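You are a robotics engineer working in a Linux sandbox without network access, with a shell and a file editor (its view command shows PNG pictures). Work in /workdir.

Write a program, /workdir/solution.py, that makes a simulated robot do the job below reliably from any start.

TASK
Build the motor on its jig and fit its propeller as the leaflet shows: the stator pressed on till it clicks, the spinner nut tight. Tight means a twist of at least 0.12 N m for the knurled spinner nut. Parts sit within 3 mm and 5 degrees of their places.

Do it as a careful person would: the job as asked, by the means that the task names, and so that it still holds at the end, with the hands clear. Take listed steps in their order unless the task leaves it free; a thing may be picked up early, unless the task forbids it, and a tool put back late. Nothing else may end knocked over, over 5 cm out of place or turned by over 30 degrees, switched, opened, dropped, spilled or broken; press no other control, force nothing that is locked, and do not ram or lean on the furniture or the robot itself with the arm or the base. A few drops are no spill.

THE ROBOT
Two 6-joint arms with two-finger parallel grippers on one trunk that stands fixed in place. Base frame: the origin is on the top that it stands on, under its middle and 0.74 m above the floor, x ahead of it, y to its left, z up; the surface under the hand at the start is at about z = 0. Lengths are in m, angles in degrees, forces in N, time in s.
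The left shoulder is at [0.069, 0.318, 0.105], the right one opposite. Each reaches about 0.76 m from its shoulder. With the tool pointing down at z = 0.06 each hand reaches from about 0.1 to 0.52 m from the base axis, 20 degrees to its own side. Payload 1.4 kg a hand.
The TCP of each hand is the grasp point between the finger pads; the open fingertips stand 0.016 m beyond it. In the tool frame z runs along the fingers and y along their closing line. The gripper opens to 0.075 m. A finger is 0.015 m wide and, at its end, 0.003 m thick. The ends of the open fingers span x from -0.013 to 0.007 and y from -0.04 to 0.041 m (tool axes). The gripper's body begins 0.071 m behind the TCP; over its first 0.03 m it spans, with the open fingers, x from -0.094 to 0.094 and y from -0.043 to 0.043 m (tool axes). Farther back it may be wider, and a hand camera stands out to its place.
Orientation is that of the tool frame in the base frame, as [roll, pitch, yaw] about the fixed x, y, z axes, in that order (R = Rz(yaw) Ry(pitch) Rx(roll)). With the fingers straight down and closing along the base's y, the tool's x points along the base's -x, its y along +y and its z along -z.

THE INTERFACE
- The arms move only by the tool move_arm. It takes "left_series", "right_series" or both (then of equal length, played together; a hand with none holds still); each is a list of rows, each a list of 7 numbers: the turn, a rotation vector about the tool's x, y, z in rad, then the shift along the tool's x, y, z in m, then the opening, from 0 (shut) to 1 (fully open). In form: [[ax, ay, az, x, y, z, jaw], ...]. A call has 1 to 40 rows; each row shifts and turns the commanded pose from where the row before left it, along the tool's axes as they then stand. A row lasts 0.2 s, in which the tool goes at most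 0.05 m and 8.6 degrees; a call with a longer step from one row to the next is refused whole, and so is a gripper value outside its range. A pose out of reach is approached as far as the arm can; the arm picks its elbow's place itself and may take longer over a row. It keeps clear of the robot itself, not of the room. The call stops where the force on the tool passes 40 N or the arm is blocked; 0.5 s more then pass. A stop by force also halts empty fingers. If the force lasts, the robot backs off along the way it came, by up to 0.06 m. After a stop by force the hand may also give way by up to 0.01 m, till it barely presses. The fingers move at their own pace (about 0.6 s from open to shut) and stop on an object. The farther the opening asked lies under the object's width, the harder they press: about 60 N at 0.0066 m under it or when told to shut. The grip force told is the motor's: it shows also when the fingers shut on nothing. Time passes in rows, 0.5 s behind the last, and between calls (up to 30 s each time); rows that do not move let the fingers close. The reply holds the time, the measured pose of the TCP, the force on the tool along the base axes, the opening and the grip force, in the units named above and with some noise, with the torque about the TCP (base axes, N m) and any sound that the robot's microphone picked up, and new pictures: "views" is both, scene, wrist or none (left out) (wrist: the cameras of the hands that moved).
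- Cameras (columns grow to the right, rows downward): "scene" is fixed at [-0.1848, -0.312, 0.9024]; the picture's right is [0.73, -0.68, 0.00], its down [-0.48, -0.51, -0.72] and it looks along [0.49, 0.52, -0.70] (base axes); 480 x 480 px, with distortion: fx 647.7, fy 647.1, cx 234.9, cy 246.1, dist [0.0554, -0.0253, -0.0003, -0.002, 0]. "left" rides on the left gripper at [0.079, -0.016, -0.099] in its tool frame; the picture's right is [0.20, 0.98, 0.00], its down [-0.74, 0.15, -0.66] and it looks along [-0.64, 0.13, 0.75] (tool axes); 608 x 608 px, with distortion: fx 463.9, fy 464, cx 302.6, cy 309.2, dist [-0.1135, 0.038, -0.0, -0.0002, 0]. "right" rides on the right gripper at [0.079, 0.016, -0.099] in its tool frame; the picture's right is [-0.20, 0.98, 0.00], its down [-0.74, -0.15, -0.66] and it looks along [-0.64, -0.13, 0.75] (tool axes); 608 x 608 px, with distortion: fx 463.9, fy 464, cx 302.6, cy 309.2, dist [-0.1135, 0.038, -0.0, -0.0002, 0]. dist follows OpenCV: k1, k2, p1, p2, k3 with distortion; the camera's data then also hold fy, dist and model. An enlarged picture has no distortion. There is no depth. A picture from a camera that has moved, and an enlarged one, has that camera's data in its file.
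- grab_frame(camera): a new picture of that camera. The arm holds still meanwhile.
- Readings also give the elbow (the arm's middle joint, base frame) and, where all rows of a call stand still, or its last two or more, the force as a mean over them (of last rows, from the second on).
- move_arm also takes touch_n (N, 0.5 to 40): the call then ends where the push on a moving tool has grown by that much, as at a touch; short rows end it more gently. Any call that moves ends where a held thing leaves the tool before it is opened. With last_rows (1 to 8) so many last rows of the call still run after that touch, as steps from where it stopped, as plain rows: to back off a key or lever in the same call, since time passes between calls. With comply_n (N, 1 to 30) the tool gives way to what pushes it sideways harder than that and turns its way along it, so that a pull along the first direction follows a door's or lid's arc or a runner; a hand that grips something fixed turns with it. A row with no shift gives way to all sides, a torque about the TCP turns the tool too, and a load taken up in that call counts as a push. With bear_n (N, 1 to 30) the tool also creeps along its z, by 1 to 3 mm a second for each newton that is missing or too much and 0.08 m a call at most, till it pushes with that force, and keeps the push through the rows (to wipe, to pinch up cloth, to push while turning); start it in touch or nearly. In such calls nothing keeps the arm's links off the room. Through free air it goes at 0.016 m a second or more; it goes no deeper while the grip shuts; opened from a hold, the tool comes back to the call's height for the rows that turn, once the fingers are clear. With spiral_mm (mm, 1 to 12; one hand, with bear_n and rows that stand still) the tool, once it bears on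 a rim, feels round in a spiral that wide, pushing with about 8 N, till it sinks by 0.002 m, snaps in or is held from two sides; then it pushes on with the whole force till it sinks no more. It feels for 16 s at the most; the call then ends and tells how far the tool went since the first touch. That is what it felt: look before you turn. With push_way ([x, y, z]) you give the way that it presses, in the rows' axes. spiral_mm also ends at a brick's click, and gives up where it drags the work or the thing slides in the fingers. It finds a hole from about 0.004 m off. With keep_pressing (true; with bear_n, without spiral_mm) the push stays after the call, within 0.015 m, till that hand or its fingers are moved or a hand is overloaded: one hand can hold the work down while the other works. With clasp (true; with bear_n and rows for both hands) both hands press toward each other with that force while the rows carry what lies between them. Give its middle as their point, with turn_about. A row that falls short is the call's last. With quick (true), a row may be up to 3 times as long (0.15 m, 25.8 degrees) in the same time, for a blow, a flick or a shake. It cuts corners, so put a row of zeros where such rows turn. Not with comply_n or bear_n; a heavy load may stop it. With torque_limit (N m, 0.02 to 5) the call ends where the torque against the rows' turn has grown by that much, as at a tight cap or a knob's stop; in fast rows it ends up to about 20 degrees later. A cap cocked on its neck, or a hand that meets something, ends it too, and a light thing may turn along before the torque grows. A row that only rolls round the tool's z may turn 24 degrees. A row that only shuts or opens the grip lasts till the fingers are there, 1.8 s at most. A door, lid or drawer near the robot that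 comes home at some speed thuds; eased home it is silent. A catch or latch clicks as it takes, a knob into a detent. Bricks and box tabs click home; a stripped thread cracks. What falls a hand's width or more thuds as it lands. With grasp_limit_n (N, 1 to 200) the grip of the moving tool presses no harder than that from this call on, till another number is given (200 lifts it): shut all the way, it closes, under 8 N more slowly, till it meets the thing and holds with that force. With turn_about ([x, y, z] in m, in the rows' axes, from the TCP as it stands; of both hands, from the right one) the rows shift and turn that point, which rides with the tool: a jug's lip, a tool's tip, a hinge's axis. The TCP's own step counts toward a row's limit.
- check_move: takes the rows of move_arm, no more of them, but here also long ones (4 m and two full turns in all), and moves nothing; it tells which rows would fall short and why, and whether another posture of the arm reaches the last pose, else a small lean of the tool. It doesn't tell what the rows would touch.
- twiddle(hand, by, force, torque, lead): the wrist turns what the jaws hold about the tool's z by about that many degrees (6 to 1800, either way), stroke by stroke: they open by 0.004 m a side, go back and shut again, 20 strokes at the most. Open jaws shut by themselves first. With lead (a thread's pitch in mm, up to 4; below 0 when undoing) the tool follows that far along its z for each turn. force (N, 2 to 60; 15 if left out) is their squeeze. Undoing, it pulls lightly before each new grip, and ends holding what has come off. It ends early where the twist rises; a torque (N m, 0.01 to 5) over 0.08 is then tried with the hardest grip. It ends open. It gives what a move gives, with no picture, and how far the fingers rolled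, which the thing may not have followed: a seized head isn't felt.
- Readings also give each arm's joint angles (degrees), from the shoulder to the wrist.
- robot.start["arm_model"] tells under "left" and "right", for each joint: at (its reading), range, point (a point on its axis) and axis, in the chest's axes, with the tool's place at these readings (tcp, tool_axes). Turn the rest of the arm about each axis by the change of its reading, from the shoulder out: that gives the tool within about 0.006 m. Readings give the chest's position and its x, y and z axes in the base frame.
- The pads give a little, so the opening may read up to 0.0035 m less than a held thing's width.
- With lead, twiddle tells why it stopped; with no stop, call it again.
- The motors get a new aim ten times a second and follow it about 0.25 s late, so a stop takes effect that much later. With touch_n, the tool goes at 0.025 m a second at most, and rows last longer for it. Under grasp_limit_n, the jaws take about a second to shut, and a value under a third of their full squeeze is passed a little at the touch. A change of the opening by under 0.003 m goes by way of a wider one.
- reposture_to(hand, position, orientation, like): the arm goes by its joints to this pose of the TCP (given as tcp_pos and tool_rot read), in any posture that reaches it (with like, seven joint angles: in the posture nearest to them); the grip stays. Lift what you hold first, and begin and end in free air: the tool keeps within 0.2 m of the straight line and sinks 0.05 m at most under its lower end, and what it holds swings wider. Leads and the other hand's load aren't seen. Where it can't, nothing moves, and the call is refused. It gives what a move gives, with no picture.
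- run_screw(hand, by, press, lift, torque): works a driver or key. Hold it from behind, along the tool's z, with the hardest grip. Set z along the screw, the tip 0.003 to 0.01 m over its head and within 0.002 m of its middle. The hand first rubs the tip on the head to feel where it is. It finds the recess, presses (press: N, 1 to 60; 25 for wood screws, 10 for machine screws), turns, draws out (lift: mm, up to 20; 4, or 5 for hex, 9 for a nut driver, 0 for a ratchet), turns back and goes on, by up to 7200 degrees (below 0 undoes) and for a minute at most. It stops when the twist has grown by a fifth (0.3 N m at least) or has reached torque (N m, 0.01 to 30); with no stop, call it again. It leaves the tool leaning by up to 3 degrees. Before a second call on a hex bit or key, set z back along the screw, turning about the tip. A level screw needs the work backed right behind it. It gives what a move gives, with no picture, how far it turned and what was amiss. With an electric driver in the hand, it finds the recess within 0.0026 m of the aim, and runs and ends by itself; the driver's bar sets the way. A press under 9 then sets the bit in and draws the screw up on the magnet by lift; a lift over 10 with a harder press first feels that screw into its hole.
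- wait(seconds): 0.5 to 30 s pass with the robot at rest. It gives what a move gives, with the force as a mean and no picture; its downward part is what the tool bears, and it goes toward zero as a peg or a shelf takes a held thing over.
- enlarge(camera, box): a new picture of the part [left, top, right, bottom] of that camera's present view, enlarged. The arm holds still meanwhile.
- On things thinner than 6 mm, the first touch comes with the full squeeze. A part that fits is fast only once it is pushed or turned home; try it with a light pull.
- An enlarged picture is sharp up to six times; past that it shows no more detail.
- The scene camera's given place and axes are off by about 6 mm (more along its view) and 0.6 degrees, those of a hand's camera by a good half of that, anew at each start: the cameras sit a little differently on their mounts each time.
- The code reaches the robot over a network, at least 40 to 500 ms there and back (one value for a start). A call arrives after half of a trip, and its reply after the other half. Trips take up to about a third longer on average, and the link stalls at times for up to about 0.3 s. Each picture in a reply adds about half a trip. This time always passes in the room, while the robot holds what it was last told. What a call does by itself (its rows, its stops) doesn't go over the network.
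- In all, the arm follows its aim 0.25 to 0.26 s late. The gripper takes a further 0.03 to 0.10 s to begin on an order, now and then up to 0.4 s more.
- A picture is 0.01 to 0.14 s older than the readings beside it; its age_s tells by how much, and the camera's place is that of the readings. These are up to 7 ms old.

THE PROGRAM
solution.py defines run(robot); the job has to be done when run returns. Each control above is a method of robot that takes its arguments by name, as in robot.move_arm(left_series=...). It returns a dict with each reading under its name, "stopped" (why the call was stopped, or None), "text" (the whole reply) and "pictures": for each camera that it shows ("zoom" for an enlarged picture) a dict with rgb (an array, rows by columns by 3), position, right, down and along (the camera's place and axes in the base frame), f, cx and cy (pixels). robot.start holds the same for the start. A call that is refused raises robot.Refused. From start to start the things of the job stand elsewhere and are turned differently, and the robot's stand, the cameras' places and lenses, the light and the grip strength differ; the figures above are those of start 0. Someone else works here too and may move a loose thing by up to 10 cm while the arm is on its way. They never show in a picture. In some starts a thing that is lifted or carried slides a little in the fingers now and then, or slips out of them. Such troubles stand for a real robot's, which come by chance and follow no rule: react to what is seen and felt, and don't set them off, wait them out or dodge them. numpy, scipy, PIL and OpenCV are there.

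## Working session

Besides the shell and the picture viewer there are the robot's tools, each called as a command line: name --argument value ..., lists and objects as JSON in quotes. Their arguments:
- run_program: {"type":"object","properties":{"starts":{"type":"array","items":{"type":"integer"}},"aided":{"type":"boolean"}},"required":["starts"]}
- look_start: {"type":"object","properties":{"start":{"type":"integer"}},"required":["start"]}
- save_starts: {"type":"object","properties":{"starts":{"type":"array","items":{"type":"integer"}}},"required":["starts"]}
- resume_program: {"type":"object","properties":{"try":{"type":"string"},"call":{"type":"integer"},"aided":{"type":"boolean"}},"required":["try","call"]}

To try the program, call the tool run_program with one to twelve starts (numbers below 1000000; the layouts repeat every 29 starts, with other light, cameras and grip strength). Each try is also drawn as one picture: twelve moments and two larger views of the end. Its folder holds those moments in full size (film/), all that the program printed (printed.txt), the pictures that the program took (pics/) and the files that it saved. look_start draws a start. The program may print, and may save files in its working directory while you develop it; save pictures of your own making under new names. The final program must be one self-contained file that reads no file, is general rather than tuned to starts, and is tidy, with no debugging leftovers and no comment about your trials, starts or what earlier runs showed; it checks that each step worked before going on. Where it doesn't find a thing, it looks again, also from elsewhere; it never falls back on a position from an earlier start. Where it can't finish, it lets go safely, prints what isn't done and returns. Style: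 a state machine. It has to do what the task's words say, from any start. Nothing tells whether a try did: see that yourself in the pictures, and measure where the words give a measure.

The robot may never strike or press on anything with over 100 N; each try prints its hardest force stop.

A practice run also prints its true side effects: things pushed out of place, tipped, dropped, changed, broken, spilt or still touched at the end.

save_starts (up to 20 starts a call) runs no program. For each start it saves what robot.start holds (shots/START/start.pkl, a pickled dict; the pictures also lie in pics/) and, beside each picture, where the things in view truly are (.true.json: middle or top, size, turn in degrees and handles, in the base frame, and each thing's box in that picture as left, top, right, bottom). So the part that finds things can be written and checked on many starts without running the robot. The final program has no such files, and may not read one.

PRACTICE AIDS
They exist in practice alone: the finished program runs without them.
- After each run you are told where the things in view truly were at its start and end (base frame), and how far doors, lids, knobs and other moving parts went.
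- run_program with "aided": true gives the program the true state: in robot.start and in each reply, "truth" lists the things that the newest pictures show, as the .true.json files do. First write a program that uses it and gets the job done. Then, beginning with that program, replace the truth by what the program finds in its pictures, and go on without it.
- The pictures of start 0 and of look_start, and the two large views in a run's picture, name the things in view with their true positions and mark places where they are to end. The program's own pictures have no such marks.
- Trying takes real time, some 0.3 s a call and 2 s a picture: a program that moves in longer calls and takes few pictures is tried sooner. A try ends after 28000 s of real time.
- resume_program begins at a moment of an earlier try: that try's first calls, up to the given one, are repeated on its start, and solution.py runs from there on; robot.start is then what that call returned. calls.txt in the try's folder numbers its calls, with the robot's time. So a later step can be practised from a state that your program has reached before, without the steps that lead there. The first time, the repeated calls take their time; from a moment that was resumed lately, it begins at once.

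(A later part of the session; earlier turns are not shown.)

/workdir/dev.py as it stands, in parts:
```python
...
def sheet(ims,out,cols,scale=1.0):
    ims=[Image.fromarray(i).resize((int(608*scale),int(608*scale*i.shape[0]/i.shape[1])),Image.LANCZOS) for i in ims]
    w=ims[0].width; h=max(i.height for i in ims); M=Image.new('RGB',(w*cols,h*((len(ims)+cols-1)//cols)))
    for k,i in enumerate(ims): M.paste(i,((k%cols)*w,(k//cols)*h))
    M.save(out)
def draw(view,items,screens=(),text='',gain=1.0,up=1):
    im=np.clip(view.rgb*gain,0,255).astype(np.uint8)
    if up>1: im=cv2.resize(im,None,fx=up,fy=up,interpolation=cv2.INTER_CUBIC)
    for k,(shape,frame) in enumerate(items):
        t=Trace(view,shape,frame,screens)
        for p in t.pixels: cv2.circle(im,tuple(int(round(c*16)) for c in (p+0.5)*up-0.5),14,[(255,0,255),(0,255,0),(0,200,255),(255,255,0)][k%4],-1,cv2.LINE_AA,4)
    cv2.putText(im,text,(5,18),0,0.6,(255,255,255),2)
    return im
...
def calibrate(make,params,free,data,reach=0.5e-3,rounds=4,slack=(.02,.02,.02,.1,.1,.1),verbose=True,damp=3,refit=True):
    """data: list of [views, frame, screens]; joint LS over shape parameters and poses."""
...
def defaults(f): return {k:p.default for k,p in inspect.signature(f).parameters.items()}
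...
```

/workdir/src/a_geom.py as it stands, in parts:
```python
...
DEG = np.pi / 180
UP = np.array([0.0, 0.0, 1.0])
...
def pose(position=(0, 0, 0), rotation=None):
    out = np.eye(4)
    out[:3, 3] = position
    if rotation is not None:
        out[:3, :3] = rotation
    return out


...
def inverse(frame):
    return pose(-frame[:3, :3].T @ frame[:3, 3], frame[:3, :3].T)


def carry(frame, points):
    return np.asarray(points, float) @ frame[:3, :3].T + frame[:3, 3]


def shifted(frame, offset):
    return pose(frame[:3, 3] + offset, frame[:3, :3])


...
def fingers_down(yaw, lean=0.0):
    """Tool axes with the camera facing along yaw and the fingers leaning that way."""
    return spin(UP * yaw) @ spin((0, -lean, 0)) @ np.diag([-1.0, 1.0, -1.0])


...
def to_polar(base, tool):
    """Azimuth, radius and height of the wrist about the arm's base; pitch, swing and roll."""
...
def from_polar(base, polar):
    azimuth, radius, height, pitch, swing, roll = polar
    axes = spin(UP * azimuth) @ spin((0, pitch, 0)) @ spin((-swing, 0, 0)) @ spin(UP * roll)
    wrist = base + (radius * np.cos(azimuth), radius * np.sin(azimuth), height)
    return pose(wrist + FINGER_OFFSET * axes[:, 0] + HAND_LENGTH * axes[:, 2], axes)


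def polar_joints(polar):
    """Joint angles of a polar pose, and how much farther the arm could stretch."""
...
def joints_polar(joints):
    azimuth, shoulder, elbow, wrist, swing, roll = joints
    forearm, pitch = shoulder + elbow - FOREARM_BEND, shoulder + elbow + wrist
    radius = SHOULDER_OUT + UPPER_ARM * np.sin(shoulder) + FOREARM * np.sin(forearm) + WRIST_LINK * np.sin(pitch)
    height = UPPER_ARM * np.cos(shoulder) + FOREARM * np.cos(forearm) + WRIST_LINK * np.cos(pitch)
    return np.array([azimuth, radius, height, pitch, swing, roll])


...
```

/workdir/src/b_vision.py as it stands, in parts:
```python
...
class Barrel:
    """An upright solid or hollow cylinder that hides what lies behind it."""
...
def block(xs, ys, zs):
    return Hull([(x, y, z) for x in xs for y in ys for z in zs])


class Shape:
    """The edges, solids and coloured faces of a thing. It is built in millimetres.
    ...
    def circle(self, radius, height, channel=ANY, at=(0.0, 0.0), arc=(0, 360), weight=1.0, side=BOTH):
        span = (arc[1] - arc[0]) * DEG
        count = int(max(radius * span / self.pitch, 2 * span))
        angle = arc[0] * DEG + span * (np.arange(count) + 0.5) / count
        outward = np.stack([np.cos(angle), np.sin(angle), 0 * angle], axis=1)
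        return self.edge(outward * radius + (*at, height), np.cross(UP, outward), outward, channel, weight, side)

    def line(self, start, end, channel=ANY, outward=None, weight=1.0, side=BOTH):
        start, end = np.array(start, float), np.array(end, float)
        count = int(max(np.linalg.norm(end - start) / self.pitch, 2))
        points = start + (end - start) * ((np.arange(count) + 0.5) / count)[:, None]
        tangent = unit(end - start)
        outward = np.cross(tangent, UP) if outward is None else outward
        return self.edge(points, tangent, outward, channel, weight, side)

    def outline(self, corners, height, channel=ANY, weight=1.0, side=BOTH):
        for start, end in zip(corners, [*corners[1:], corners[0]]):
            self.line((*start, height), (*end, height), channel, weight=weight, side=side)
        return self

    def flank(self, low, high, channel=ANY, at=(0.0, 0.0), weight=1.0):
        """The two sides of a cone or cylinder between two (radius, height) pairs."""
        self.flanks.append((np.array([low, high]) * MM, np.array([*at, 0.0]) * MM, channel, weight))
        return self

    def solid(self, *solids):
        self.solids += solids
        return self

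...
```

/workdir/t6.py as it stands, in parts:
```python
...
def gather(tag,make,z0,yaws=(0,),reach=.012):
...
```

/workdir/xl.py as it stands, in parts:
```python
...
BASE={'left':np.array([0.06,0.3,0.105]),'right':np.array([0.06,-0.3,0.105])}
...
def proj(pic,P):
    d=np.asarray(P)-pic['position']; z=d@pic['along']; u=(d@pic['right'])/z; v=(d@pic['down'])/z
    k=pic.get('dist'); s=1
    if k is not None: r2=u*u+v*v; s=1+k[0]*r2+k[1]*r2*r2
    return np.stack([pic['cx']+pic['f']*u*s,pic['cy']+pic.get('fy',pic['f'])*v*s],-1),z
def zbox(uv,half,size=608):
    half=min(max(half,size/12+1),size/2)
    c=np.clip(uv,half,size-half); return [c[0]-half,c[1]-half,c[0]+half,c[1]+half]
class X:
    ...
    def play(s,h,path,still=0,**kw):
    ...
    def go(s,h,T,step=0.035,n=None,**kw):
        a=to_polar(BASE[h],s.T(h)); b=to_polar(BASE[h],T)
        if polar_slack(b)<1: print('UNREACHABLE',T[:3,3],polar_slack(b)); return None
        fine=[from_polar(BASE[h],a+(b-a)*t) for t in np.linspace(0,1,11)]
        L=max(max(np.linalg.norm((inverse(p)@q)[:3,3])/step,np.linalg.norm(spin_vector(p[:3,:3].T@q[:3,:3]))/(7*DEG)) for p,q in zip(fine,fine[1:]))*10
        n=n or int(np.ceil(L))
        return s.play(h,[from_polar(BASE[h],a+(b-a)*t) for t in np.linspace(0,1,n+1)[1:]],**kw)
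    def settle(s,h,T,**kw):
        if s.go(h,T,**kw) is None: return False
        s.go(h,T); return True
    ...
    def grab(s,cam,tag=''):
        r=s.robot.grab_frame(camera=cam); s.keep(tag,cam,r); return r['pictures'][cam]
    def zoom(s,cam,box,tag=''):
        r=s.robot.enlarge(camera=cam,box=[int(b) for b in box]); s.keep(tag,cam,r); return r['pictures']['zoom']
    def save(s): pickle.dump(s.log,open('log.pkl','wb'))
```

View /workdir/v/a.png

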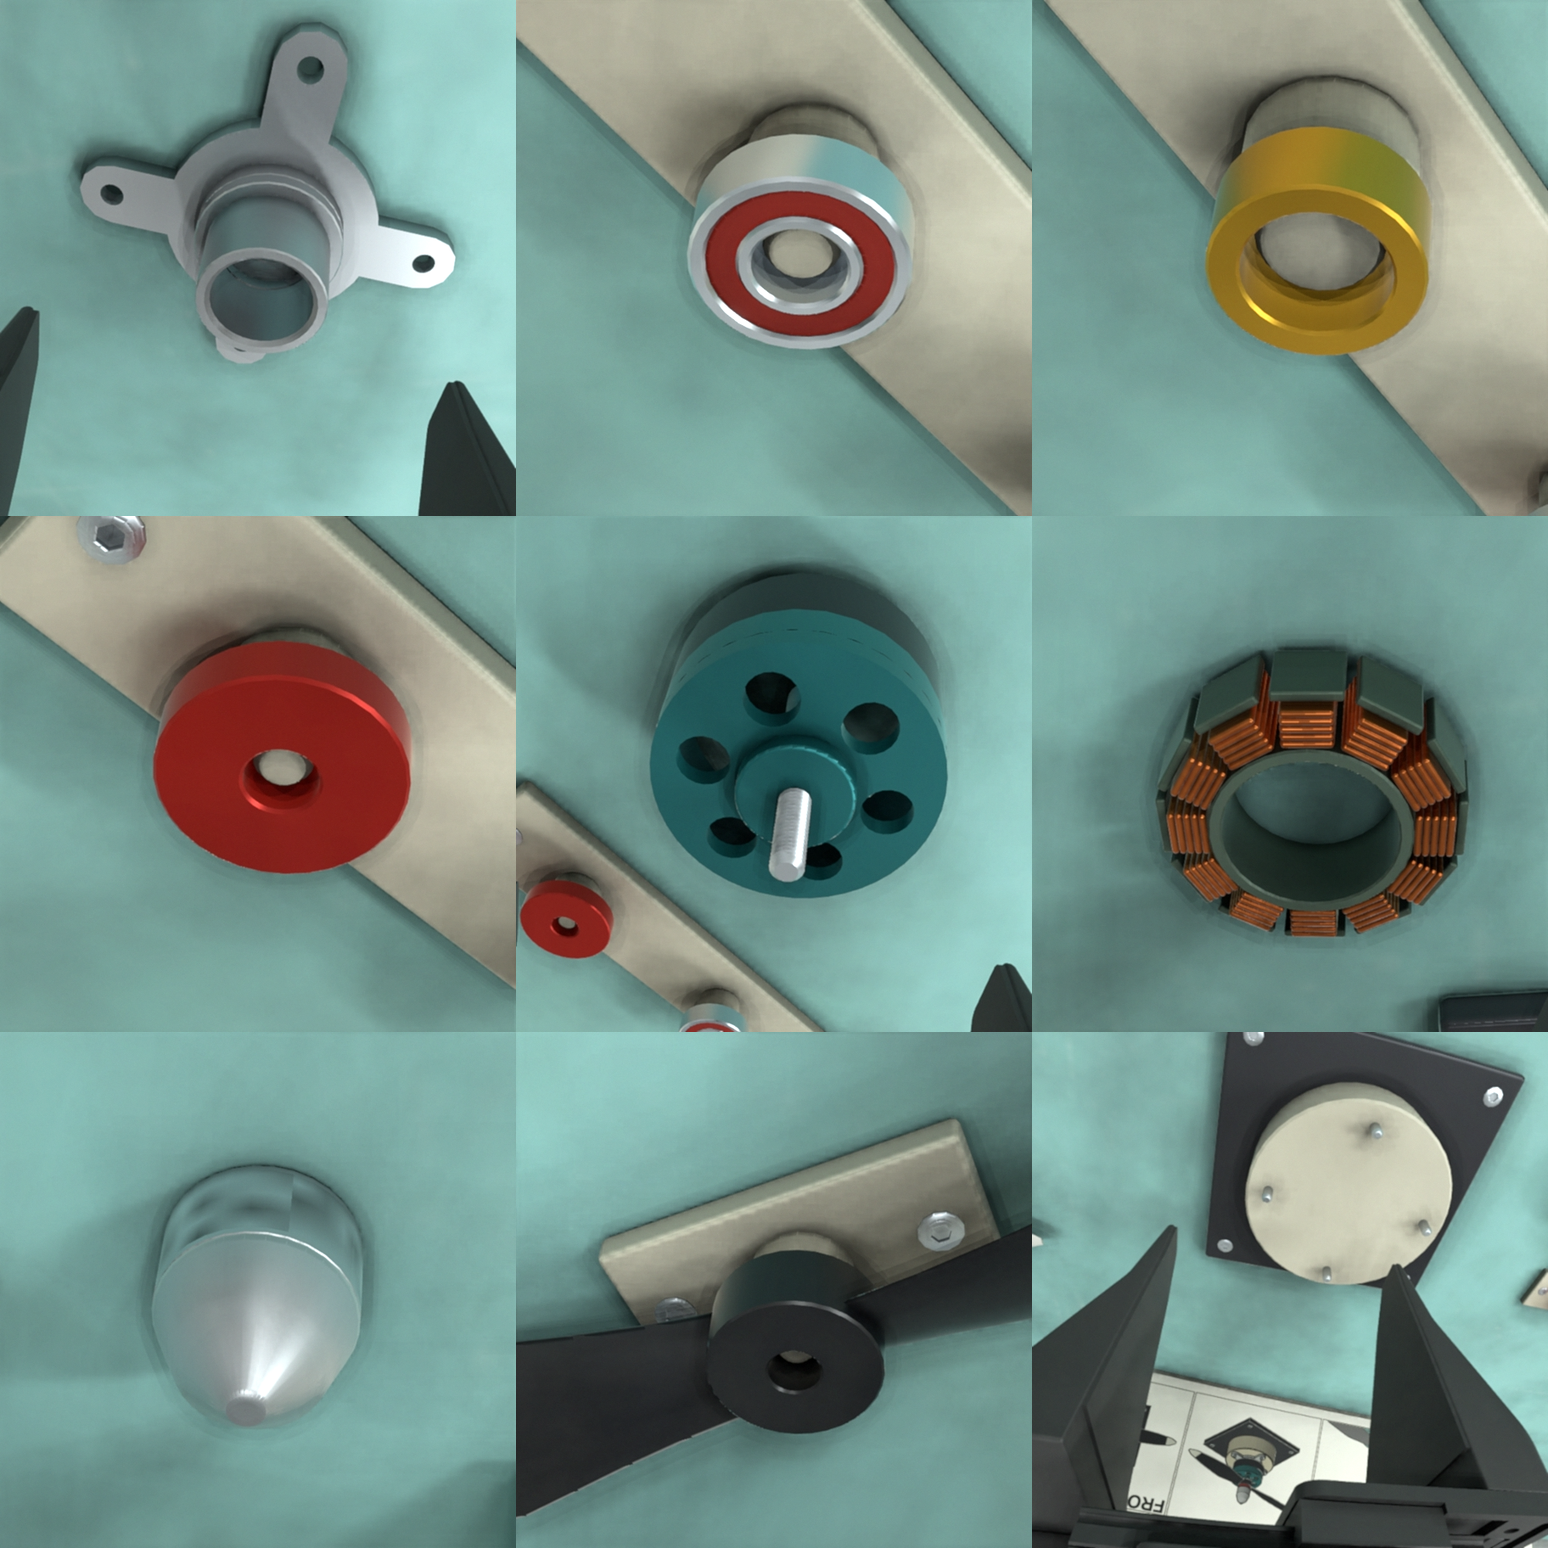

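```bash
cd /workdir && cat > t8.py <<'E'
src=open('t6.py').read().split("if __name__")[0]; exec(src)
def foot(p=33,hr=2.3,t=4,ar=6.5,ae=6.35,D=21.0,R=12.47,zt=27.65,Ri=9.7,zi=27.05,C=14.5,cz=10):
    f=Shape(1.2)
    f.circle(R,zt).circle(Ri,zi).flank((R,14),(R,26)).circle(C,cz,side=FAR).flank((C,5),(C,9))
    for k in range(4):
        c,s=np.cos(k*np.pi/2),np.sin(k*np.pi/2); P=lambda x,y:(c*x-s*y,s*x+c*y,t)
        f.circle(hr,t,-LIGHT,at=(p*c,p*s),weight=2).circle(ae,t,WARM,at=(p*c,p*s),arc=(90*k-85,90*k+85)).circle(D,t,WARM,arc=(90*k+24,90*k+66))
        f.line(P(21,-ar),P(33,-ar),WARM).line(P(33,ar),P(21,ar),WARM)
    return f.solid(Barrel(11.7,0,27.4,10),Barrel(13.6,0,9.5,10))
def stator(ro=14.5,ri=12.8,z=14,zi=14,zb=0.3,rb=12.8,R=22.3,tz=12.5,tw=4.6,bz=1.5,Rb=22.3,wi=15,wo=20.3,wz=14,wz2=14):
    f=Shape(1.03).circle(ro,z,ANY,weight=.5).circle(ri,zi,ANY).circle(rb,zb,side=FAR)
    for k in range(12):
        c,s=np.cos(k*np.pi/6),np.sin(k*np.pi/6); P=lambda x,y,z:(c*x-s*y,s*x+c*y,z)
        f.line(P(R,-4,tz),P(R,4,tz),ANY,side=NEAR).line(P(Rb,-4,bz),P(Rb,4,bz),-LIGHT,side=NEAR)
        f.line(P(wo,-3,wz),P(wo,3,wz),WARM).line(P(wi,2.5,wz2),P(wi,-2.5,wz2),WARM)
    return f.solid(Barrel(13.9,0,13.7,13.2))
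def bell(R=27,zt=28,zb=0,band=16.4,hub=11,hz=31.8,hp=17.6,hr=4.94,sr=3.1,st=54.5,tr=2.5,Rb=27):
    f=Shape(1.5).circle(R,zt,-WARM,side=FAR).circle(R,band,ANY,side=NEAR).circle(Rb,zb,-LIGHT,side=NEAR).flank((R,1),(R,27),-LIGHT).circle(hub,hz).flank((sr,34),(sr,52),WARM,weight=2).circle(tr,st,side=FAR,weight=3)
    for k in range(6): f.circle(hr,zt,at=(hp*np.cos(k*np.pi/3),hp*np.sin(k*np.pi/3)))
    return f.solid(Barrel(26.6,0,27),Barrel(10.6,27,31),Barrel(2.2,30,52))
def nut(R=11,h=12,zb=.3,r1=9.4,r2=7.0,r3=4.0,tr=2.0,Rh=11,th=26):
    return Shape(.83).circle(Rh,h,side=NEAR).circle(R,zb,side=NEAR).flank((R,1),(R,11)).circle(tr,th).solid(Barrel(10.5,0,11.5),Barrel(8.5,11,17),Barrel(6,17,21))
def prop(R=11,zt=9.7,zb=.3,ri=3.3,zi=9.7,Rt=11,zn=9.7):
    return Shape(.61).circle(Rt,zt,-LIGHT,side=FAR,arc=(-45,45)).circle(Rt,zt,-LIGHT,side=FAR,arc=(135,225)).circle(Rt,zn,side=NEAR).circle(R,zb,-LIGHT,side=NEAR,arc=(-45,45)).circle(R,zb,-LIGHT,side=NEAR,arc=(135,225)).circle(ri,zi).solid(Barrel(10.7,0,9.5,3.7))
ims=[]
for tag,make,z0,yaws,fixed in[('foot',foot,0,(-6,-3,0,39,42,45),'p t'),('stator',stator,0,np.arange(0,30,3),'R z tw'),('bell',bell,0,np.arange(0,60,6),'R zt'),('nut',nut,0,(0,),'R h r1 r2 r3'),('propeller',prop,.014,(0,90),'R zt')]:
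    data=gather(tag,make,z0,yaws); P=defaults(make); print(tag,end=': ')
    P=calibrate(make,P,[k for k in P if k not in fixed.split()],data,reach=1e-3,rounds=8,slack=(.02,.02,.02,.05,.05,.1))
    print('   z',[float(round(d[1][2,3]*1e3,1)) for d in data][:8],'tilt',[np.round(d[1][:2,2]/DEG,1).tolist() for d in data][:6])
    for j in((-2,0) if tag=='stator' else (-2,)):
        v,F,scr=data[j]; ims.append(draw(v,[(make(**P),F)],scr,tag,gain=1.3))
sheet(ims,'v/a.png',3,1)
E
python3 t8.py
```

```text
foot: hr=2.32(0.01)  ar=6.52(0.02)  ae=6.35(0.02)  D=21.94(0.02)  R=12.47(0.01)  zt=27.64(0.05)  Ri=9.71(0.02)  zi=27.03(0.05)  C=14.49(0.04)  cz=11.13(0.26) med px 0.14
   z [3.4, 3.7, 1.4, 2.2] tilt [[3.2, -1.4], [0.6, -2.0], [1.3, -1.7], [1.4, -1.7]]
stator: ro=14.75(31.62)  ri=12.85(0.01)  zi=13.95(0.02)  zb=0.45(0.09)  rb=12.83(0.05)  tz=12.26(0.04)  bz=0.80(0.09)  Rb=22.03(0.03)  wi=14.95(0.01)  wo=20.49(0.01)  wz=13.78(0.03)  wz2=13.72(0.03) med px 0.27
   z [1.7, 0.5, 0.0, 1.9, -0.4, 0.6] tilt [[-0.1, -1.6], [-0.1, -2.4], [0.7, -2.1], [1.6, -1.9], [2.0, -1.4], [1.9, -1.3]]
bell: zb=-1.11(0.27)  band=16.38(0.07)  hub=11.06(0.02)  hz=31.83(0.04)  hp=17.60(0.02)  hr=4.94(0.01)  sr=3.11(0.01)  st=54.53(0.16)  tr=3.08(0.09)  Rb=26.77(0.08) med px 0.22
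   z [4.0, 2.2, 1.9, 2.7] tilt [[2.2, -1.6], [2.5, -2.0], [2.5, -1.3], [-0.0, -1.3]]
nut: zb=-0.42(0.24)  tr=1.95(0.02)  Rh=10.97(0.02)  th=26.51(0.10) med px 0.55
   z [10.9, 2.1, 2.1, 2.2] tilt [[-4.3, -2.1], [-0.1, -0.6], [-2.1, -3.6], [0.7, -3.4]]
propeller: zb=-0.35(0.15)  ri=3.42(0.02)  zi=9.55(0.08)  Rt=11.30(0.04)  zn=9.95(0.16) med px 0.35
   z [14.0, 13.2, 12.2, 11.3, 13.0, 12.0] tilt [[0.2, -0.7], [-1.3, -0.9], [2.0, -2.1], [1.3, -2.7], [1.6, -1.3], [2.5, -1.7]]
```

View /workdir/v/a.png

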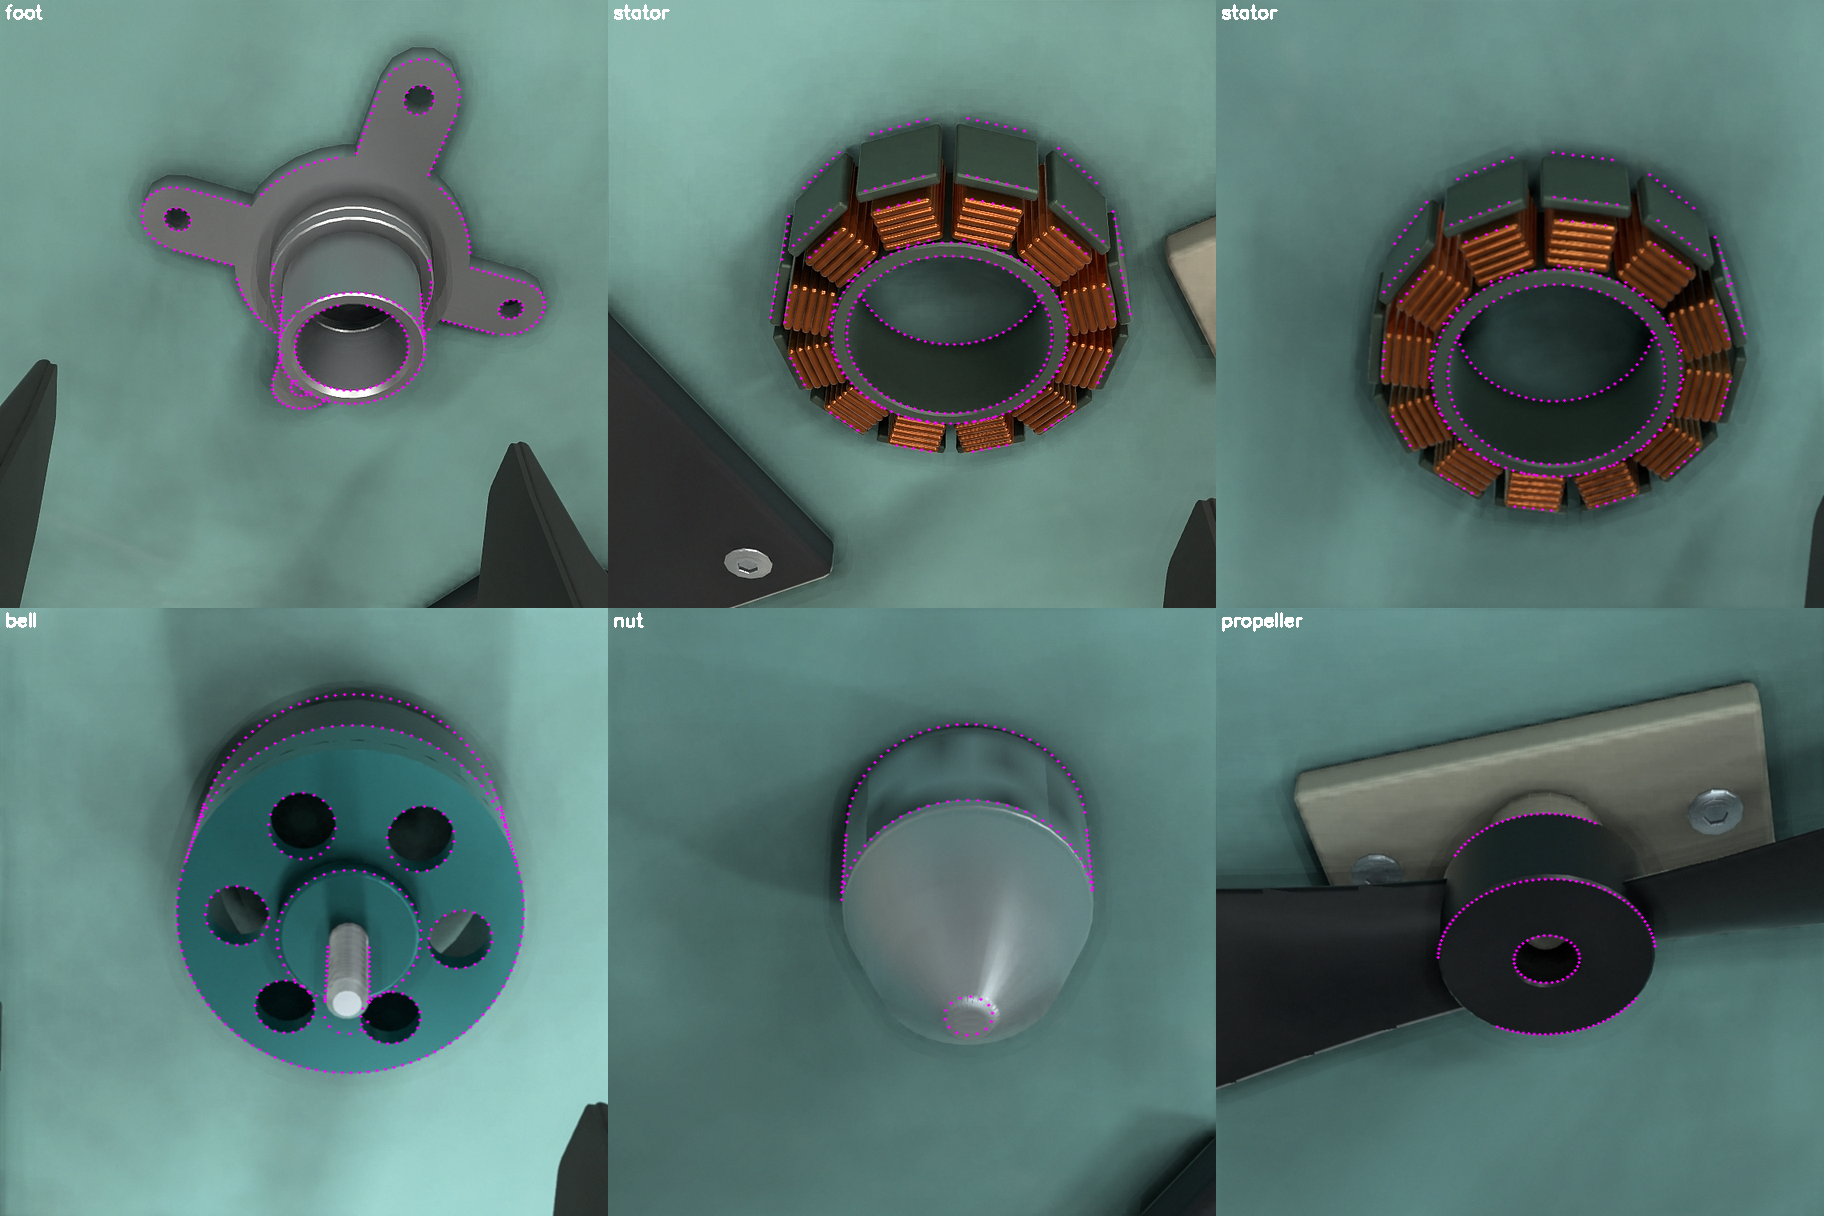

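```bash
cd /workdir && cat >> src/c_shapes.py <<'E'


# ---------------------------------------------------------------- the parts, each with z = 0 at its underside

def turned(angle, x, y, z):
    c, s = np.cos(angle * DEG), np.sin(angle * DEG)
    return c * x - s * y, s * x + c * y, z


def square(half):
    return [(half, -half), (half, half), (-half, half), (-half, -half)]


def jig_shape():
    shape = Shape(3.0, 90).outline(square(59.7), 6.6, -LIGHT, side=FAR)
    shape.circle(42.0, 34.0, ANY, side=FAR).circle(42.1, 34.6, LIGHT, side=NEAR).flank((42, 10), (42, 32), LIGHT)
    for at in square(49.5):
        shape.circle(3.86, 8.4, LIGHT, at)
    for angle in range(0, 360, 90):
        shape.flank((2.1, 36), (2.1, 41), -LIGHT, turned(angle, 33, 0, 0)[:2], weight=2)
    return shape.solid(Barrel(41.5, 8, 33.5), block((-59, 59), (-59, 59), (0, 7)))


def foot_shape():
    shape = Shape(1.2, 90).circle(12.47, 27.65).circle(9.71, 27.05).flank((12.47, 14), (12.47, 26))
    shape.circle(14.5, 11.1, side=FAR).flank((14.5, 5), (14.5, 9))
    for angle in range(0, 360, 90):
        hole = turned(angle, 33, 0, 0)[:2]
        shape.circle(2.32, 4, ANY, hole, weight=2).circle(6.35, 4, ANY, hole, (angle - 85, angle + 85))
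        shape.circle(21.94, 4, ANY, arc=(angle + 22, angle + 68))
        shape.line(turned(angle, 22, -6.5, 4), turned(angle, 33, -6.5, 4))
        shape.line(turned(angle, 33, 6.5, 4), turned(angle, 22, 6.5, 4))
    shape.solid(block((-38, 38), (-6, 6), (0, 3.6)), block((-6, 6), (-38, 38), (0, 3.6)))
    return shape.solid(Barrel(12.1, 0, 27.4, 10.2), Barrel(14.1, 0, 10.8, 10.2), Barrel(21.5, 0, 3.6))


def bearing_shape():
    shape = Shape(0.6).circle(8.0, 5.9, WARM).circle(5.41, 5.9, -WARM)
    shape.circle(9.21, 6.3, side=FAR).circle(9.5, 0.58, side=NEAR).flank((9.5, 0.6), (9.5, 5.4))
    return shape.solid(Barrel(9.2, 0, 5.6, 3.8))


def spacer_shape():
    shape = Shape(0.6).circle(9.5, 7.7, YELLOW, side=FAR).circle(9.5, 0.3, YELLOW, side=NEAR)
    shape.circle(6.57, 7.7, side=NEAR).flank((9.4, 0.6), (9.4, 7.4), YELLOW)
    return shape.solid(Barrel(9.2, 0, 7.5, 6.7))


def stator_shape():
    shape = Shape(1.0, 30).circle(14.75, 14, weight=0.5).circle(12.85, 13.95).circle(12.85, 0.45, side=FAR)
    for angle in range(0, 360, 30):
        shape.line(turned(angle, 22.3, -4, 12.26), turned(angle, 22.3, 4, 12.26), side=NEAR)
        shape.line(turned(angle, 20.5, -3, 13.75), turned(angle, 20.5, 3, 13.75), WARM)
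        shape.line(turned(angle, 14.95, 2.5, 13.75), turned(angle, 14.95, -2.5, 13.75), WARM)
    return shape.solid(Barrel(20.0, 0, 13.5, 13.2), Barrel(21.9, 1, 12, 13.2))


def bell_shape():
    shape = Shape(1.5, 60).circle(27, 28, side=FAR).circle(27, 16.4, side=NEAR).flank((27, 1), (27, 27))
    shape.circle(11.06, 31.8).flank((3.1, 34), (3.1, 50), WARM, weight=2)
    for angle in range(0, 360, 60):
        shape.circle(4.94, 28, ANY, turned(angle, 17.6, 0, 0)[:2])
    return shape.solid(Barrel(26.6, 0, 27.5), Barrel(10.6, 27, 31.4), Barrel(2.6, 30, 51))


def propeller_shape():
    shape = Shape(0.6, 180).circle(11.2, 9.9, side=NEAR).circle(3.4, 9.6)
    for arc in ((-45, 45), (135, 225)):
        shape.circle(11.2, 9.7, -LIGHT, arc=arc, side=FAR).circle(11.0, 0.0, -LIGHT, arc=arc, side=NEAR)
    return shape.solid(Barrel(10.7, 0, 9.5, 3.7))


def washer_shape():
    shape = Shape(0.6).circle(11.09, 4.7, WARM, side=FAR).circle(11.09, 0.37, WARM, side=NEAR)
    shape.circle(3.26, 4.7, side=NEAR).flank((11, 0.6), (11, 4.4), WARM)
    return shape.solid(Barrel(10.7, 0, 4.5, 3.7))


def nut_shape():
    shape = Shape(0.8).circle(11, 12, side=NEAR).circle(11, 0.0, side=NEAR).flank((11, 1), (11, 11))
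    shape.flank((11, 12), (9.14, 17)).flank((9.14, 17), (7.2, 21.5)).circle(2.0, 26.3)
    return shape.solid(Barrel(10.5, 0, 11.5), Barrel(8.5, 11, 17), Barrel(6, 17, 21))
E
cat > e4.py <<'E'
def run(robot):
    x=X(robot); h='left'
    T={t['name'].split()[-1]:np.array(t['centre']) for t in robot.start['truth']}
    jig=T['propeller']+[-0.06,0.27,0.015]
    h=min(BASE,key=lambda h:np.linalg.norm((jig-BASE[h])[:2]))
    a=np.arctan2(*(jig-BASE[h])[1::-1])
    x.go(h,shifted(x.T(h),UP*0.03))
    pic=x.grab(h,'tips')
    for sg in (-1,1):
        uv,d=proj(pic,carry(x.T(h),[-0.003,sg*0.0375,0.008])); x.zoom(h,zbox(uv,55),'tipzoom')
    x.go(h,pose((*jig[:2],0.13),fingers_down(a,8*DEG)))
    G0=pose((*jig[:2],0.075),fingers_down(a))
    x.settle(h,G0)
    rng=np.random.default_rng(1)
    def joints(T): return polar_joints(to_polar(BASE[h],T))[0]
    def tool(q): return from_polar(BASE[h],joints_polar(q))
    out=[]
    for mode in ('direct','same','dither'):
        for k in range(9):
            A=x.T(h); G=shifted(G0,rng.uniform(-1,1,3)*0.0015)
            q=joints(G); d=np.array([0.6,-0.6,-0.6,-1.2,1.5,1.5])*DEG
            if mode=='direct': path=[G]
            if mode=='same': path=[tool(q+d*1.5),tool(q+d*1.5),tool(q+d*.7),tool(q+d*.2),G]
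            if mode=='dither': path=[tool(q+d*s) for s in(1.5,1.5,-1.2,-1.2,.95,.95,-.75,-.75,.6,.6,-.45,-.45,.3,.3,-.15,-.15,0)]
            x.play(h,path); B=x.T(h)
            print(mode,'want',np.round((G-A)[:3,3]*1e3,1),'err',np.round((B-G)[:3,3]*1e3,1),'dq',np.round((joints(B)-q)/DEG,2),'F',x.r[h+'_contact_force'])
            x.grab(h,mode)
    x.save()
E
cat src/a_geom.py xl.py e4.py > solution.py
```

```text
(no output)
```

run_program --starts '[0,2]' --aided true

```text
start 0: the program ran to its end; ended at 69 s after 61 calls; force stops 0; side effects: none; picture: runs/008_start0/film.png
truly, at the start (base frame, m): motor foot middle [0.279, 0.699, 0.014], turned 156.0 degrees; ball bearing middle [0.368, 0.613, 0.017], turned -90.0 degrees; ball bearing middle [0.368, 0.509, 0.017], turned -90.0 degrees; brass spacer middle [0.368, 0.561, 0.018], turned -90.0 degrees; rotor bell middle [0.292, 0.454, 0.027], turned -116.0 degrees; black propeller middle [0.388, 0.03, 0.019], turned -90.0 degrees; red washer middle [0.368, 0.457, 0.017], turned -90.0 degrees; copper wound stator middle [0.218, 0.225, 0.007], turned -7.0 degrees; knurled spinner nut middle [0.467, 0.105, 0.013], turned 108.0 degrees; sticky notes middle [0.658, -0.17, 0.005], turned -78.0 degrees; ear defenders middle [0.618, 0.78, 0.041], turned -70.0 degrees
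truly, at the end (base frame, m): motor foot middle [0.279, 0.699, 0.014], turned 156.0 degrees; ball bearing middle [0.368, 0.613, 0.017], turned -90.0 degrees; ball bearing middle [0.368, 0.509, 0.017], turned -90.0 degrees; brass spacer middle [0.368, 0.561, 0.018], turned -90.0 degrees; rotor bell middle [0.292, 0.454, 0.027], turned -116.0 degrees; black propeller middle [0.388, 0.03, 0.019], turned -90.0 degrees; red washer middle [0.368, 0.457, 0.017], turned -90.0 degrees; copper wound stator middle [0.218, 0.225, 0.007], turned -7.0 degrees; knurled spinner nut middle [0.467, 0.105, 0.013], turned 108.0 degrees; leaflet middle [0.614, 0.332, 0.133], turned -96.0 degrees; sticky notes middle [0.658, -0.17, 0.005], turned -78.0 degrees
ect want [-1.7  0.5 -0.7] err [-0.9 -0.2 -0.7] dq [-0.11  0.03  0.17  0.    0.1   0.09] F [2.5, -0.1, 0.9]
direct want [ 1.3 -1.8  1. ] err [-1.5  1.2 -1. ] dq [ 0.24 -0.08  0.37 -0.08 -0.1   0.44] F [1.3, -0.2, -0.1]
direct want [ 0.7 -0.8  2.1] err [-0.7 -0.1 -1.8] dq [ 0.01  0.2   0.22 -0.12 -0.   -0.19] F [0.3, 1.0, -1.3]
direct want [0.9 0.8 2.4] err [-0.1 -0.2  1. ] dq [ 0.    0.21 -0.41  0.5  -0.   -0.2 ] F [-0.6, 1.2, -1.3]
direct want [ 2.2  0.9 -2.3] err [-0.6 -0.7  2.1] dq [-0.11 -0.4  -0.05  0.24 -0.1   0.19] F [2.1, 0.1, 0.1]
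same want [-1.5 -1.  -0.8] err [2.8 2.7 3.6] dq [ 0.19 -0.76 -0.16 -0.39  0.49  0.49] F [-0.6, -0.5, 0.2]
same want [-2.1 -2.9 -4.6] err [ 2.2 -0.1  1.7] dq [ 0.01 -0.26 -0.21 -0.23  0.01 -0.29] F [-0.4, 0.0, 1.6]
same want [-1.4  1.6 -0.8] err [-0.9  0.3  0.6] dq [-0.01 -0.13  0.02  0.21  0.1  -0.01] F [0.0, 0.2, 0.5]
same want [-1.3 -0.5 -2. ] err [ 0.1 -1.4 -2.1] dq [-0.04  0.39  0.08 -0.17 -0.4  -0.04] F [-0.3, -0.7, 1.1]
same want [-0.   1.7  3.3] err [-0.6  1.  -0.5] dq [ 0.1  -0.01  0.14 -0.03  0.2  -0.1 ] F [3.1, -0.3, 0.3]
same want [ 2.2 -2.1  0.4] err [0.  0.1 0.6] dq [-0.02 -0.11 -0.02  0.03 -0.    0.28] F [-0.6, 0.8, 1.3]
same want [-0.3  0.6 -0.8] err [ 0.3 -0.5  0.6] dq [-0.02 -0.06 -0.09  0.05 -0.1  -0.22] F [-1.0, 0.4, 0.5]
same want [-1.4  1.5 -0.9] err [-1.6 -0.4 -1.9] dq [-0.15  0.2   0.31 -0.01  0.1   0.05] F [-2.4, 1.1, -0.6]
same want [ 3.6 -1.5  2.3] err [1.2 0.1 1.5] dq [ 0.05 -0.26 -0.12 -0.12  0.   -0.15] F [1.1, -0.7, 1.2]
dither want [-3.  -0.5 -1.3] err [-1.9 -1.4 -2.8] dq [-0.1   0.93 -0.21  0.58 -0.31 -0.1 ] F [0.7, 1.3, -0.2]
dither want [3.9 3.8 1.6] err [-1.8 -0.   0.1] dq [ 0.01 -0.57  0.62 -0.25 -0.   -0.09] F [-1.5, 0.8, -0.9]
dither want [ 0.  -2.6  0.4] err [ 0.9 -0.3  1. ] dq [-0.09  0.05 -0.3   0.15  0.    0.11] F [-0.1, 0.1, 0.5]
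dither want [ 0.5  2.8 -2.1] err [-0.2 -1.2 -1.7] dq [-0.22  0.32  0.08 -0.1  -0.   -0.22] F [0.3, 0.2, -0.7]
dither want [-1.4  0.6  3.3] err [0.7 1.  1.1] dq [ 0.21 -0.18 -0.09 -0.03 -0.    0.01] F [-2.8, -0.6, -0.7]
dither want [ 1.6 -2.4 -2.1] err [-1.1  0.7  0.4] dq [ 0.1  -0.06  0.03  0.23  0.1  -0.  ] F [-1.6, 0.4, -1.1]
dither want [ 0.9  0.1 -0. ] err [ 0.1 -1.4 -0.2] dq [-0.19 -0.06  0.09 -0.13 -0.2   0.11] F [-1.8, -0.3, -1.8]
dither want [-2.7  2.1  1.2] err [ 0.9 -0.4 -0.9] dq [-0.12  0.33 -0.17 -0.06  0.1  -0.22] F [0.3, -1.1, -0.8]
dither want [1.5 1.1 0.1] err [-1.1  1.7 -0.3] dq [ 0.39 -0.12  0.23 -0.   -0.1   0.29] F [-1.7, -0.1, -0.9]

start 2: the program ran to its end; ended at 86 s after 60 calls; force stops 0; side effects: none; picture: runs/008_start2/film.png
truly, at the start (base frame, m): motor foot middle [0.174, 0.05, 0.014], turned 108.0 degrees; ball bearing middle [0.368, 0.263, 0.017], turned -90.0 degrees; ball bearing middle [0.368, 0.159, 0.017], turned -90.0 degrees; brass spacer middle [0.368, 0.211, 0.018], turned -90.0 degrees; rotor bell middle [0.507, -0.257, 0.027], turned -1.0 degrees; black propeller middle [0.388, -0.32, 0.019], turned -90.0 degrees; red washer middle [0.368, 0.107, 0.017], turned -90.0 degrees; copper wound stator middle [0.347, 0.054, 0.007], turned -103.0 degrees; knurled spinner nut middle [0.249, -0.153, 0.013], turned 36.0 degrees; ear defenders middle [0.618, 0.43, 0.041], turned -70.0 degrees; leaflet middle [0.604, 0.068, 0.133], turned -101.0 degrees
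truly, at the end (base frame, m): motor foot middle [0.174, 0.05, 0.014], turned 108.0 degrees; ball bearing middle [0.368, 0.263, 0.017], turned -90.0 degrees; ball bearing middle [0.368, 0.159, 0.017], turned -90.0 degrees; brass spacer middle [0.368, 0.211, 0.018], turned -90.0 degrees; rotor bell middle [0.507, -0.257, 0.027], turned -1.0 degrees; black propeller middle [0.388, -0.32, 0.019], turned -90.0 degrees; copper wound stator middle [0.347, 0.054, 0.007], turned -103.0 degrees; knurled spinner nut middle [0.249, -0.153, 0.013], turned 36.0 degrees; ear defenders middle [0.618, 0.43, 0.041], turned -70.0 degrees; leaflet middle [0.604, 0.068, 0.133], turned -101.0 degrees
4.9, 3.4, 1.2]
direct want [-0.7  0.1  1.7] err [ 0.4 -0.3 -1.6] dq [-0.02  0.26 -0.01 -0.06 -0.1  -0.11] F [1.3, 2.4, -0.1]
direct want [-0.  -1.7  1.9] err [-0.3  0.8  0.5] dq [ 0.15  0.18 -0.38  0.3  -0.1   0.16] F [3.1, 2.4, 0.0]
direct want [-0.5 -0.4  0.6] err [-0.1  1.1  2.1] dq [ 0.04 -0.28 -0.13  0.01  0.2   0.05] F [4.8, 3.6, 0.6]
direct want [ 0.3 -0.4 -1.5] err [-0.7 -1.3  1.2] dq [-0.12 -0.46  0.43 -0.07  0.2  -0.31] F [0.9, 0.7, 0.4]
direct want [ 2.8  2.  -2.5] err [-1.6 -1.   3.4] dq [ 0.07 -0.81  0.43  0.08  0.   -0.12] F [-1.5, -2.4, -1.3]
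same want [-0.5 -0.7 -2.1] err [1.1 3.2 2.1] dq [ 0.05 -0.02 -0.56 -0.12  0.4   0.16] F [-2.5, -1.7, 0.5]
same want [-0.4 -3.4 -3.1] err [1.5 1.7 0.2] dq [ 0.06  0.01 -0.16 -0.35 -0.1   0.17] F [-3.6, -2.0, -0.6]
same want [-0.7 -0.2  0.7] err [-0.5 -1.2 -1. ] dq [-0.05 -0.19  0.52 -0.24 -0.1   0.06] F [-1.7, -1.6, -0.5]
same want [-1.7  1.  -0.4] err [-0.9 -0.2 -1.5] dq [-0.09  0.14  0.18 -0.01  0.4  -0.09] F [0.4, 1.4, 0.7]
same want [1.  0.5 2.7] err [ 0.2 -0.6 -0.3] dq [ 0.05  0.15 -0.13  0.19 -0.3  -0.04] F [-0.9, 0.3, 0.9]
same want [ 1.4 -0.5  0.2] err [0.9 2.3 0.4] dq [ 0.17  0.13 -0.36 -0.17  0.   -0.02] F [-0.6, 0.6, 0.6]
same want [-1.2 -1.6 -0.6] err [-0.6 -1.5 -0.3] dq [-0.15 -0.05  0.2   0.16  0.1  -0.04] F [1.4, 2.1, 1.8]
same want [-0.5  2.5  0. ] err [-1.8 -1.4 -3.2] dq [ 0.07  0.01  0.81 -0.32 -0.1   0.18] F [2.4, 2.1, 1.4]
same want [ 3.8 -0.5  3.6] err [1.1 1.  2.9] dq [-0.1  -0.07 -0.61  0.29  0.2   0.01] F [0.0, -0.6, 0.6]
dither want [-2.9 -1.4 -2.7] err [ 0.4 -3.5 -1.8] dq [-0.12  0.34  0.03  0.43 -0.61 -0.51] F [-1.6, -1.3, -1.6]
dither want [1.6 5.9 0.6] err [-0.2 -0.2  0.8] dq [-0.01 -0.08 -0.05  0.13 -0.    0.  ] F [-0.5, -0.5, -0.3]
dither want [-1.6 -2.4 -0.3] err [1.7 1.7 0.5] dq [-0.06  0.16 -0.42 -0.14  0.1   0.25] F [2.4, 1.9, 0.3]
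dither want [-0.3  0.8 -1.6] err [-2.5 -1.4 -2.2] dq [ 0.12 -0.12  0.79 -0.17 -0.   -0.17] F [0.9, 1.3, 0.8]
dither want [0.9 0.8 3.8] err [ 1.3  1.6 -0.9] dq [ 0.13  0.51 -0.58  0.07 -0.2   0.04] F [3.7, 3.1, 2.2]
dither want [ 1.  -3.  -0.1] err [-0.5 -2.1  1.7] dq [-0.24 -0.35  0.18  0.27  0.2  -0.33] F [-1.6, -1.9, -1.1]
dither want [ 0.3  2.9 -1.3] err [1.2 1.  0.7] dq [ 0.01  0.07 -0.33 -0.04 -0.1   0.22] F [-0.1, -0.2, 0.4]
dither want [-3.8 -0.3  0.3] err [-0.1  0.4 -2.9] dq [ 0.03  0.3   0.22 -0.32  0.    0.14] F [3.9, 3.4, 1.4]
dither want [2.5 0.3 2.1] err [-0.1  0.1  2.1] dq [-0.03 -0.44  0.13 -0.09  0.1   0.08] F [3.0, 3.3, 0.8]
```

```bash
cd /workdir && cat > e5.py <<'E'
def run(robot):
    x=X(robot); f=open('out.txt','w')
    T={t['name'].split()[-1]:np.array(t['centre']) for t in robot.start['truth']}
    jig=T['propeller']+[-0.06,0.27,0.015]
    h=min(BASE,key=lambda h:np.linalg.norm((jig-BASE[h])[:2]))
    a=np.arctan2(*(jig-BASE[h])[1::-1])
    x.go(h,shifted(x.T(h),UP*0.03))
    pic=x.grab(h,'tips')
    for sg in (-1,1):
        uv,d=proj(pic,carry(x.T(h),[-0.003,sg*0.0375,0.008])); x.zoom(h,zbox(uv,55),'tipzoom')
    x.go(h,pose((*jig[:2],0.13),fingers_down(a,8*DEG)))
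    G0=pose((*jig[:2],0.075),fingers_down(a))
    x.settle(h,G0); A=x.T(h)
    def rows(tag,rs,pic=True,**kw):
        x.r=robot.move_arm(**{h+'_series':[[0,0,0,*[c*1e-3 for c in r],1] for r in rs]},**kw)
        print(tag,np.round((inverse(A)@x.T(h))[:3,3]*1e3,1),x.r[h+'_joint angles'],x.r[h+'_contact_force'],file=f,flush=True)
        if pic: x.grab(h,tag)
    for k in range(4): rows('still',[(0,0,0)]*3)
    for k in range(6): rows('loop',[(5,5,-8),(0,0,0),(-2.5,-2.5,4),(-2.5,-2.5,4)])
    for ax in range(3):
        for sg,n in((1,10),(-1,16),(1,6)):
            for k in range(n): rows(f'ax{ax}{sg:+d}',[np.eye(3)[ax]*0.5*sg],pic=k%2==1)
    x.save()
E
cat src/a_geom.py xl.py e5.py > solution.py
```

```text
(no output)
```

run_program --starts '[0]' --aided true

```text
start 0: the program ran to its end; ended at 109 s after 171 calls; force stops 0; side effects: none; picture: runs/009_start0/film.png
truly, at the start (base frame, m): motor foot middle [0.279, 0.699, 0.014], turned 156.0 degrees; ball bearing middle [0.368, 0.613, 0.017], turned -90.0 degrees; ball bearing middle [0.368, 0.509, 0.017], turned -90.0 degrees; brass spacer middle [0.368, 0.561, 0.018], turned -90.0 degrees; rotor bell middle [0.292, 0.454, 0.027], turned -116.0 degrees; black propeller middle [0.388, 0.03, 0.019], turned -90.0 degrees; red washer middle [0.368, 0.457, 0.017], turned -90.0 degrees; copper wound stator middle [0.218, 0.225, 0.007], turned -7.0 degrees; knurled spinner nut middle [0.467, 0.105, 0.013], turned 108.0 degrees; sticky notes middle [0.658, -0.17, 0.005], turned -78.0 degrees; ear defenders middle [0.618, 0.78, 0.041], turned -70.0 degrees
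truly, at the end (base frame, m): motor foot middle [0.279, 0.699, 0.014], turned 156.0 degrees; ball bearing middle [0.368, 0.613, 0.017], turned -90.0 degrees; ball bearing middle [0.368, 0.509, 0.017], turned -90.0 degrees; brass spacer middle [0.368, 0.561, 0.018], turned -90.0 degrees; rotor bell middle [0.292, 0.454, 0.027], turned -116.0 degrees; black propeller middle [0.388, 0.03, 0.019], turned -90.0 degrees; red washer middle [0.368, 0.457, 0.017], turned -90.0 degrees; copper wound stator middle [0.218, 0.225, 0.007], turned -7.0 degrees; knurled spinner nut middle [0.467, 0.105, 0.013], turned 108.0 degrees; leaflet middle [0.614, 0.332, 0.133], turned -96.0 degrees; sticky notes middle [0.658, -0.17, 0.005], turned -78.0 degrees
```

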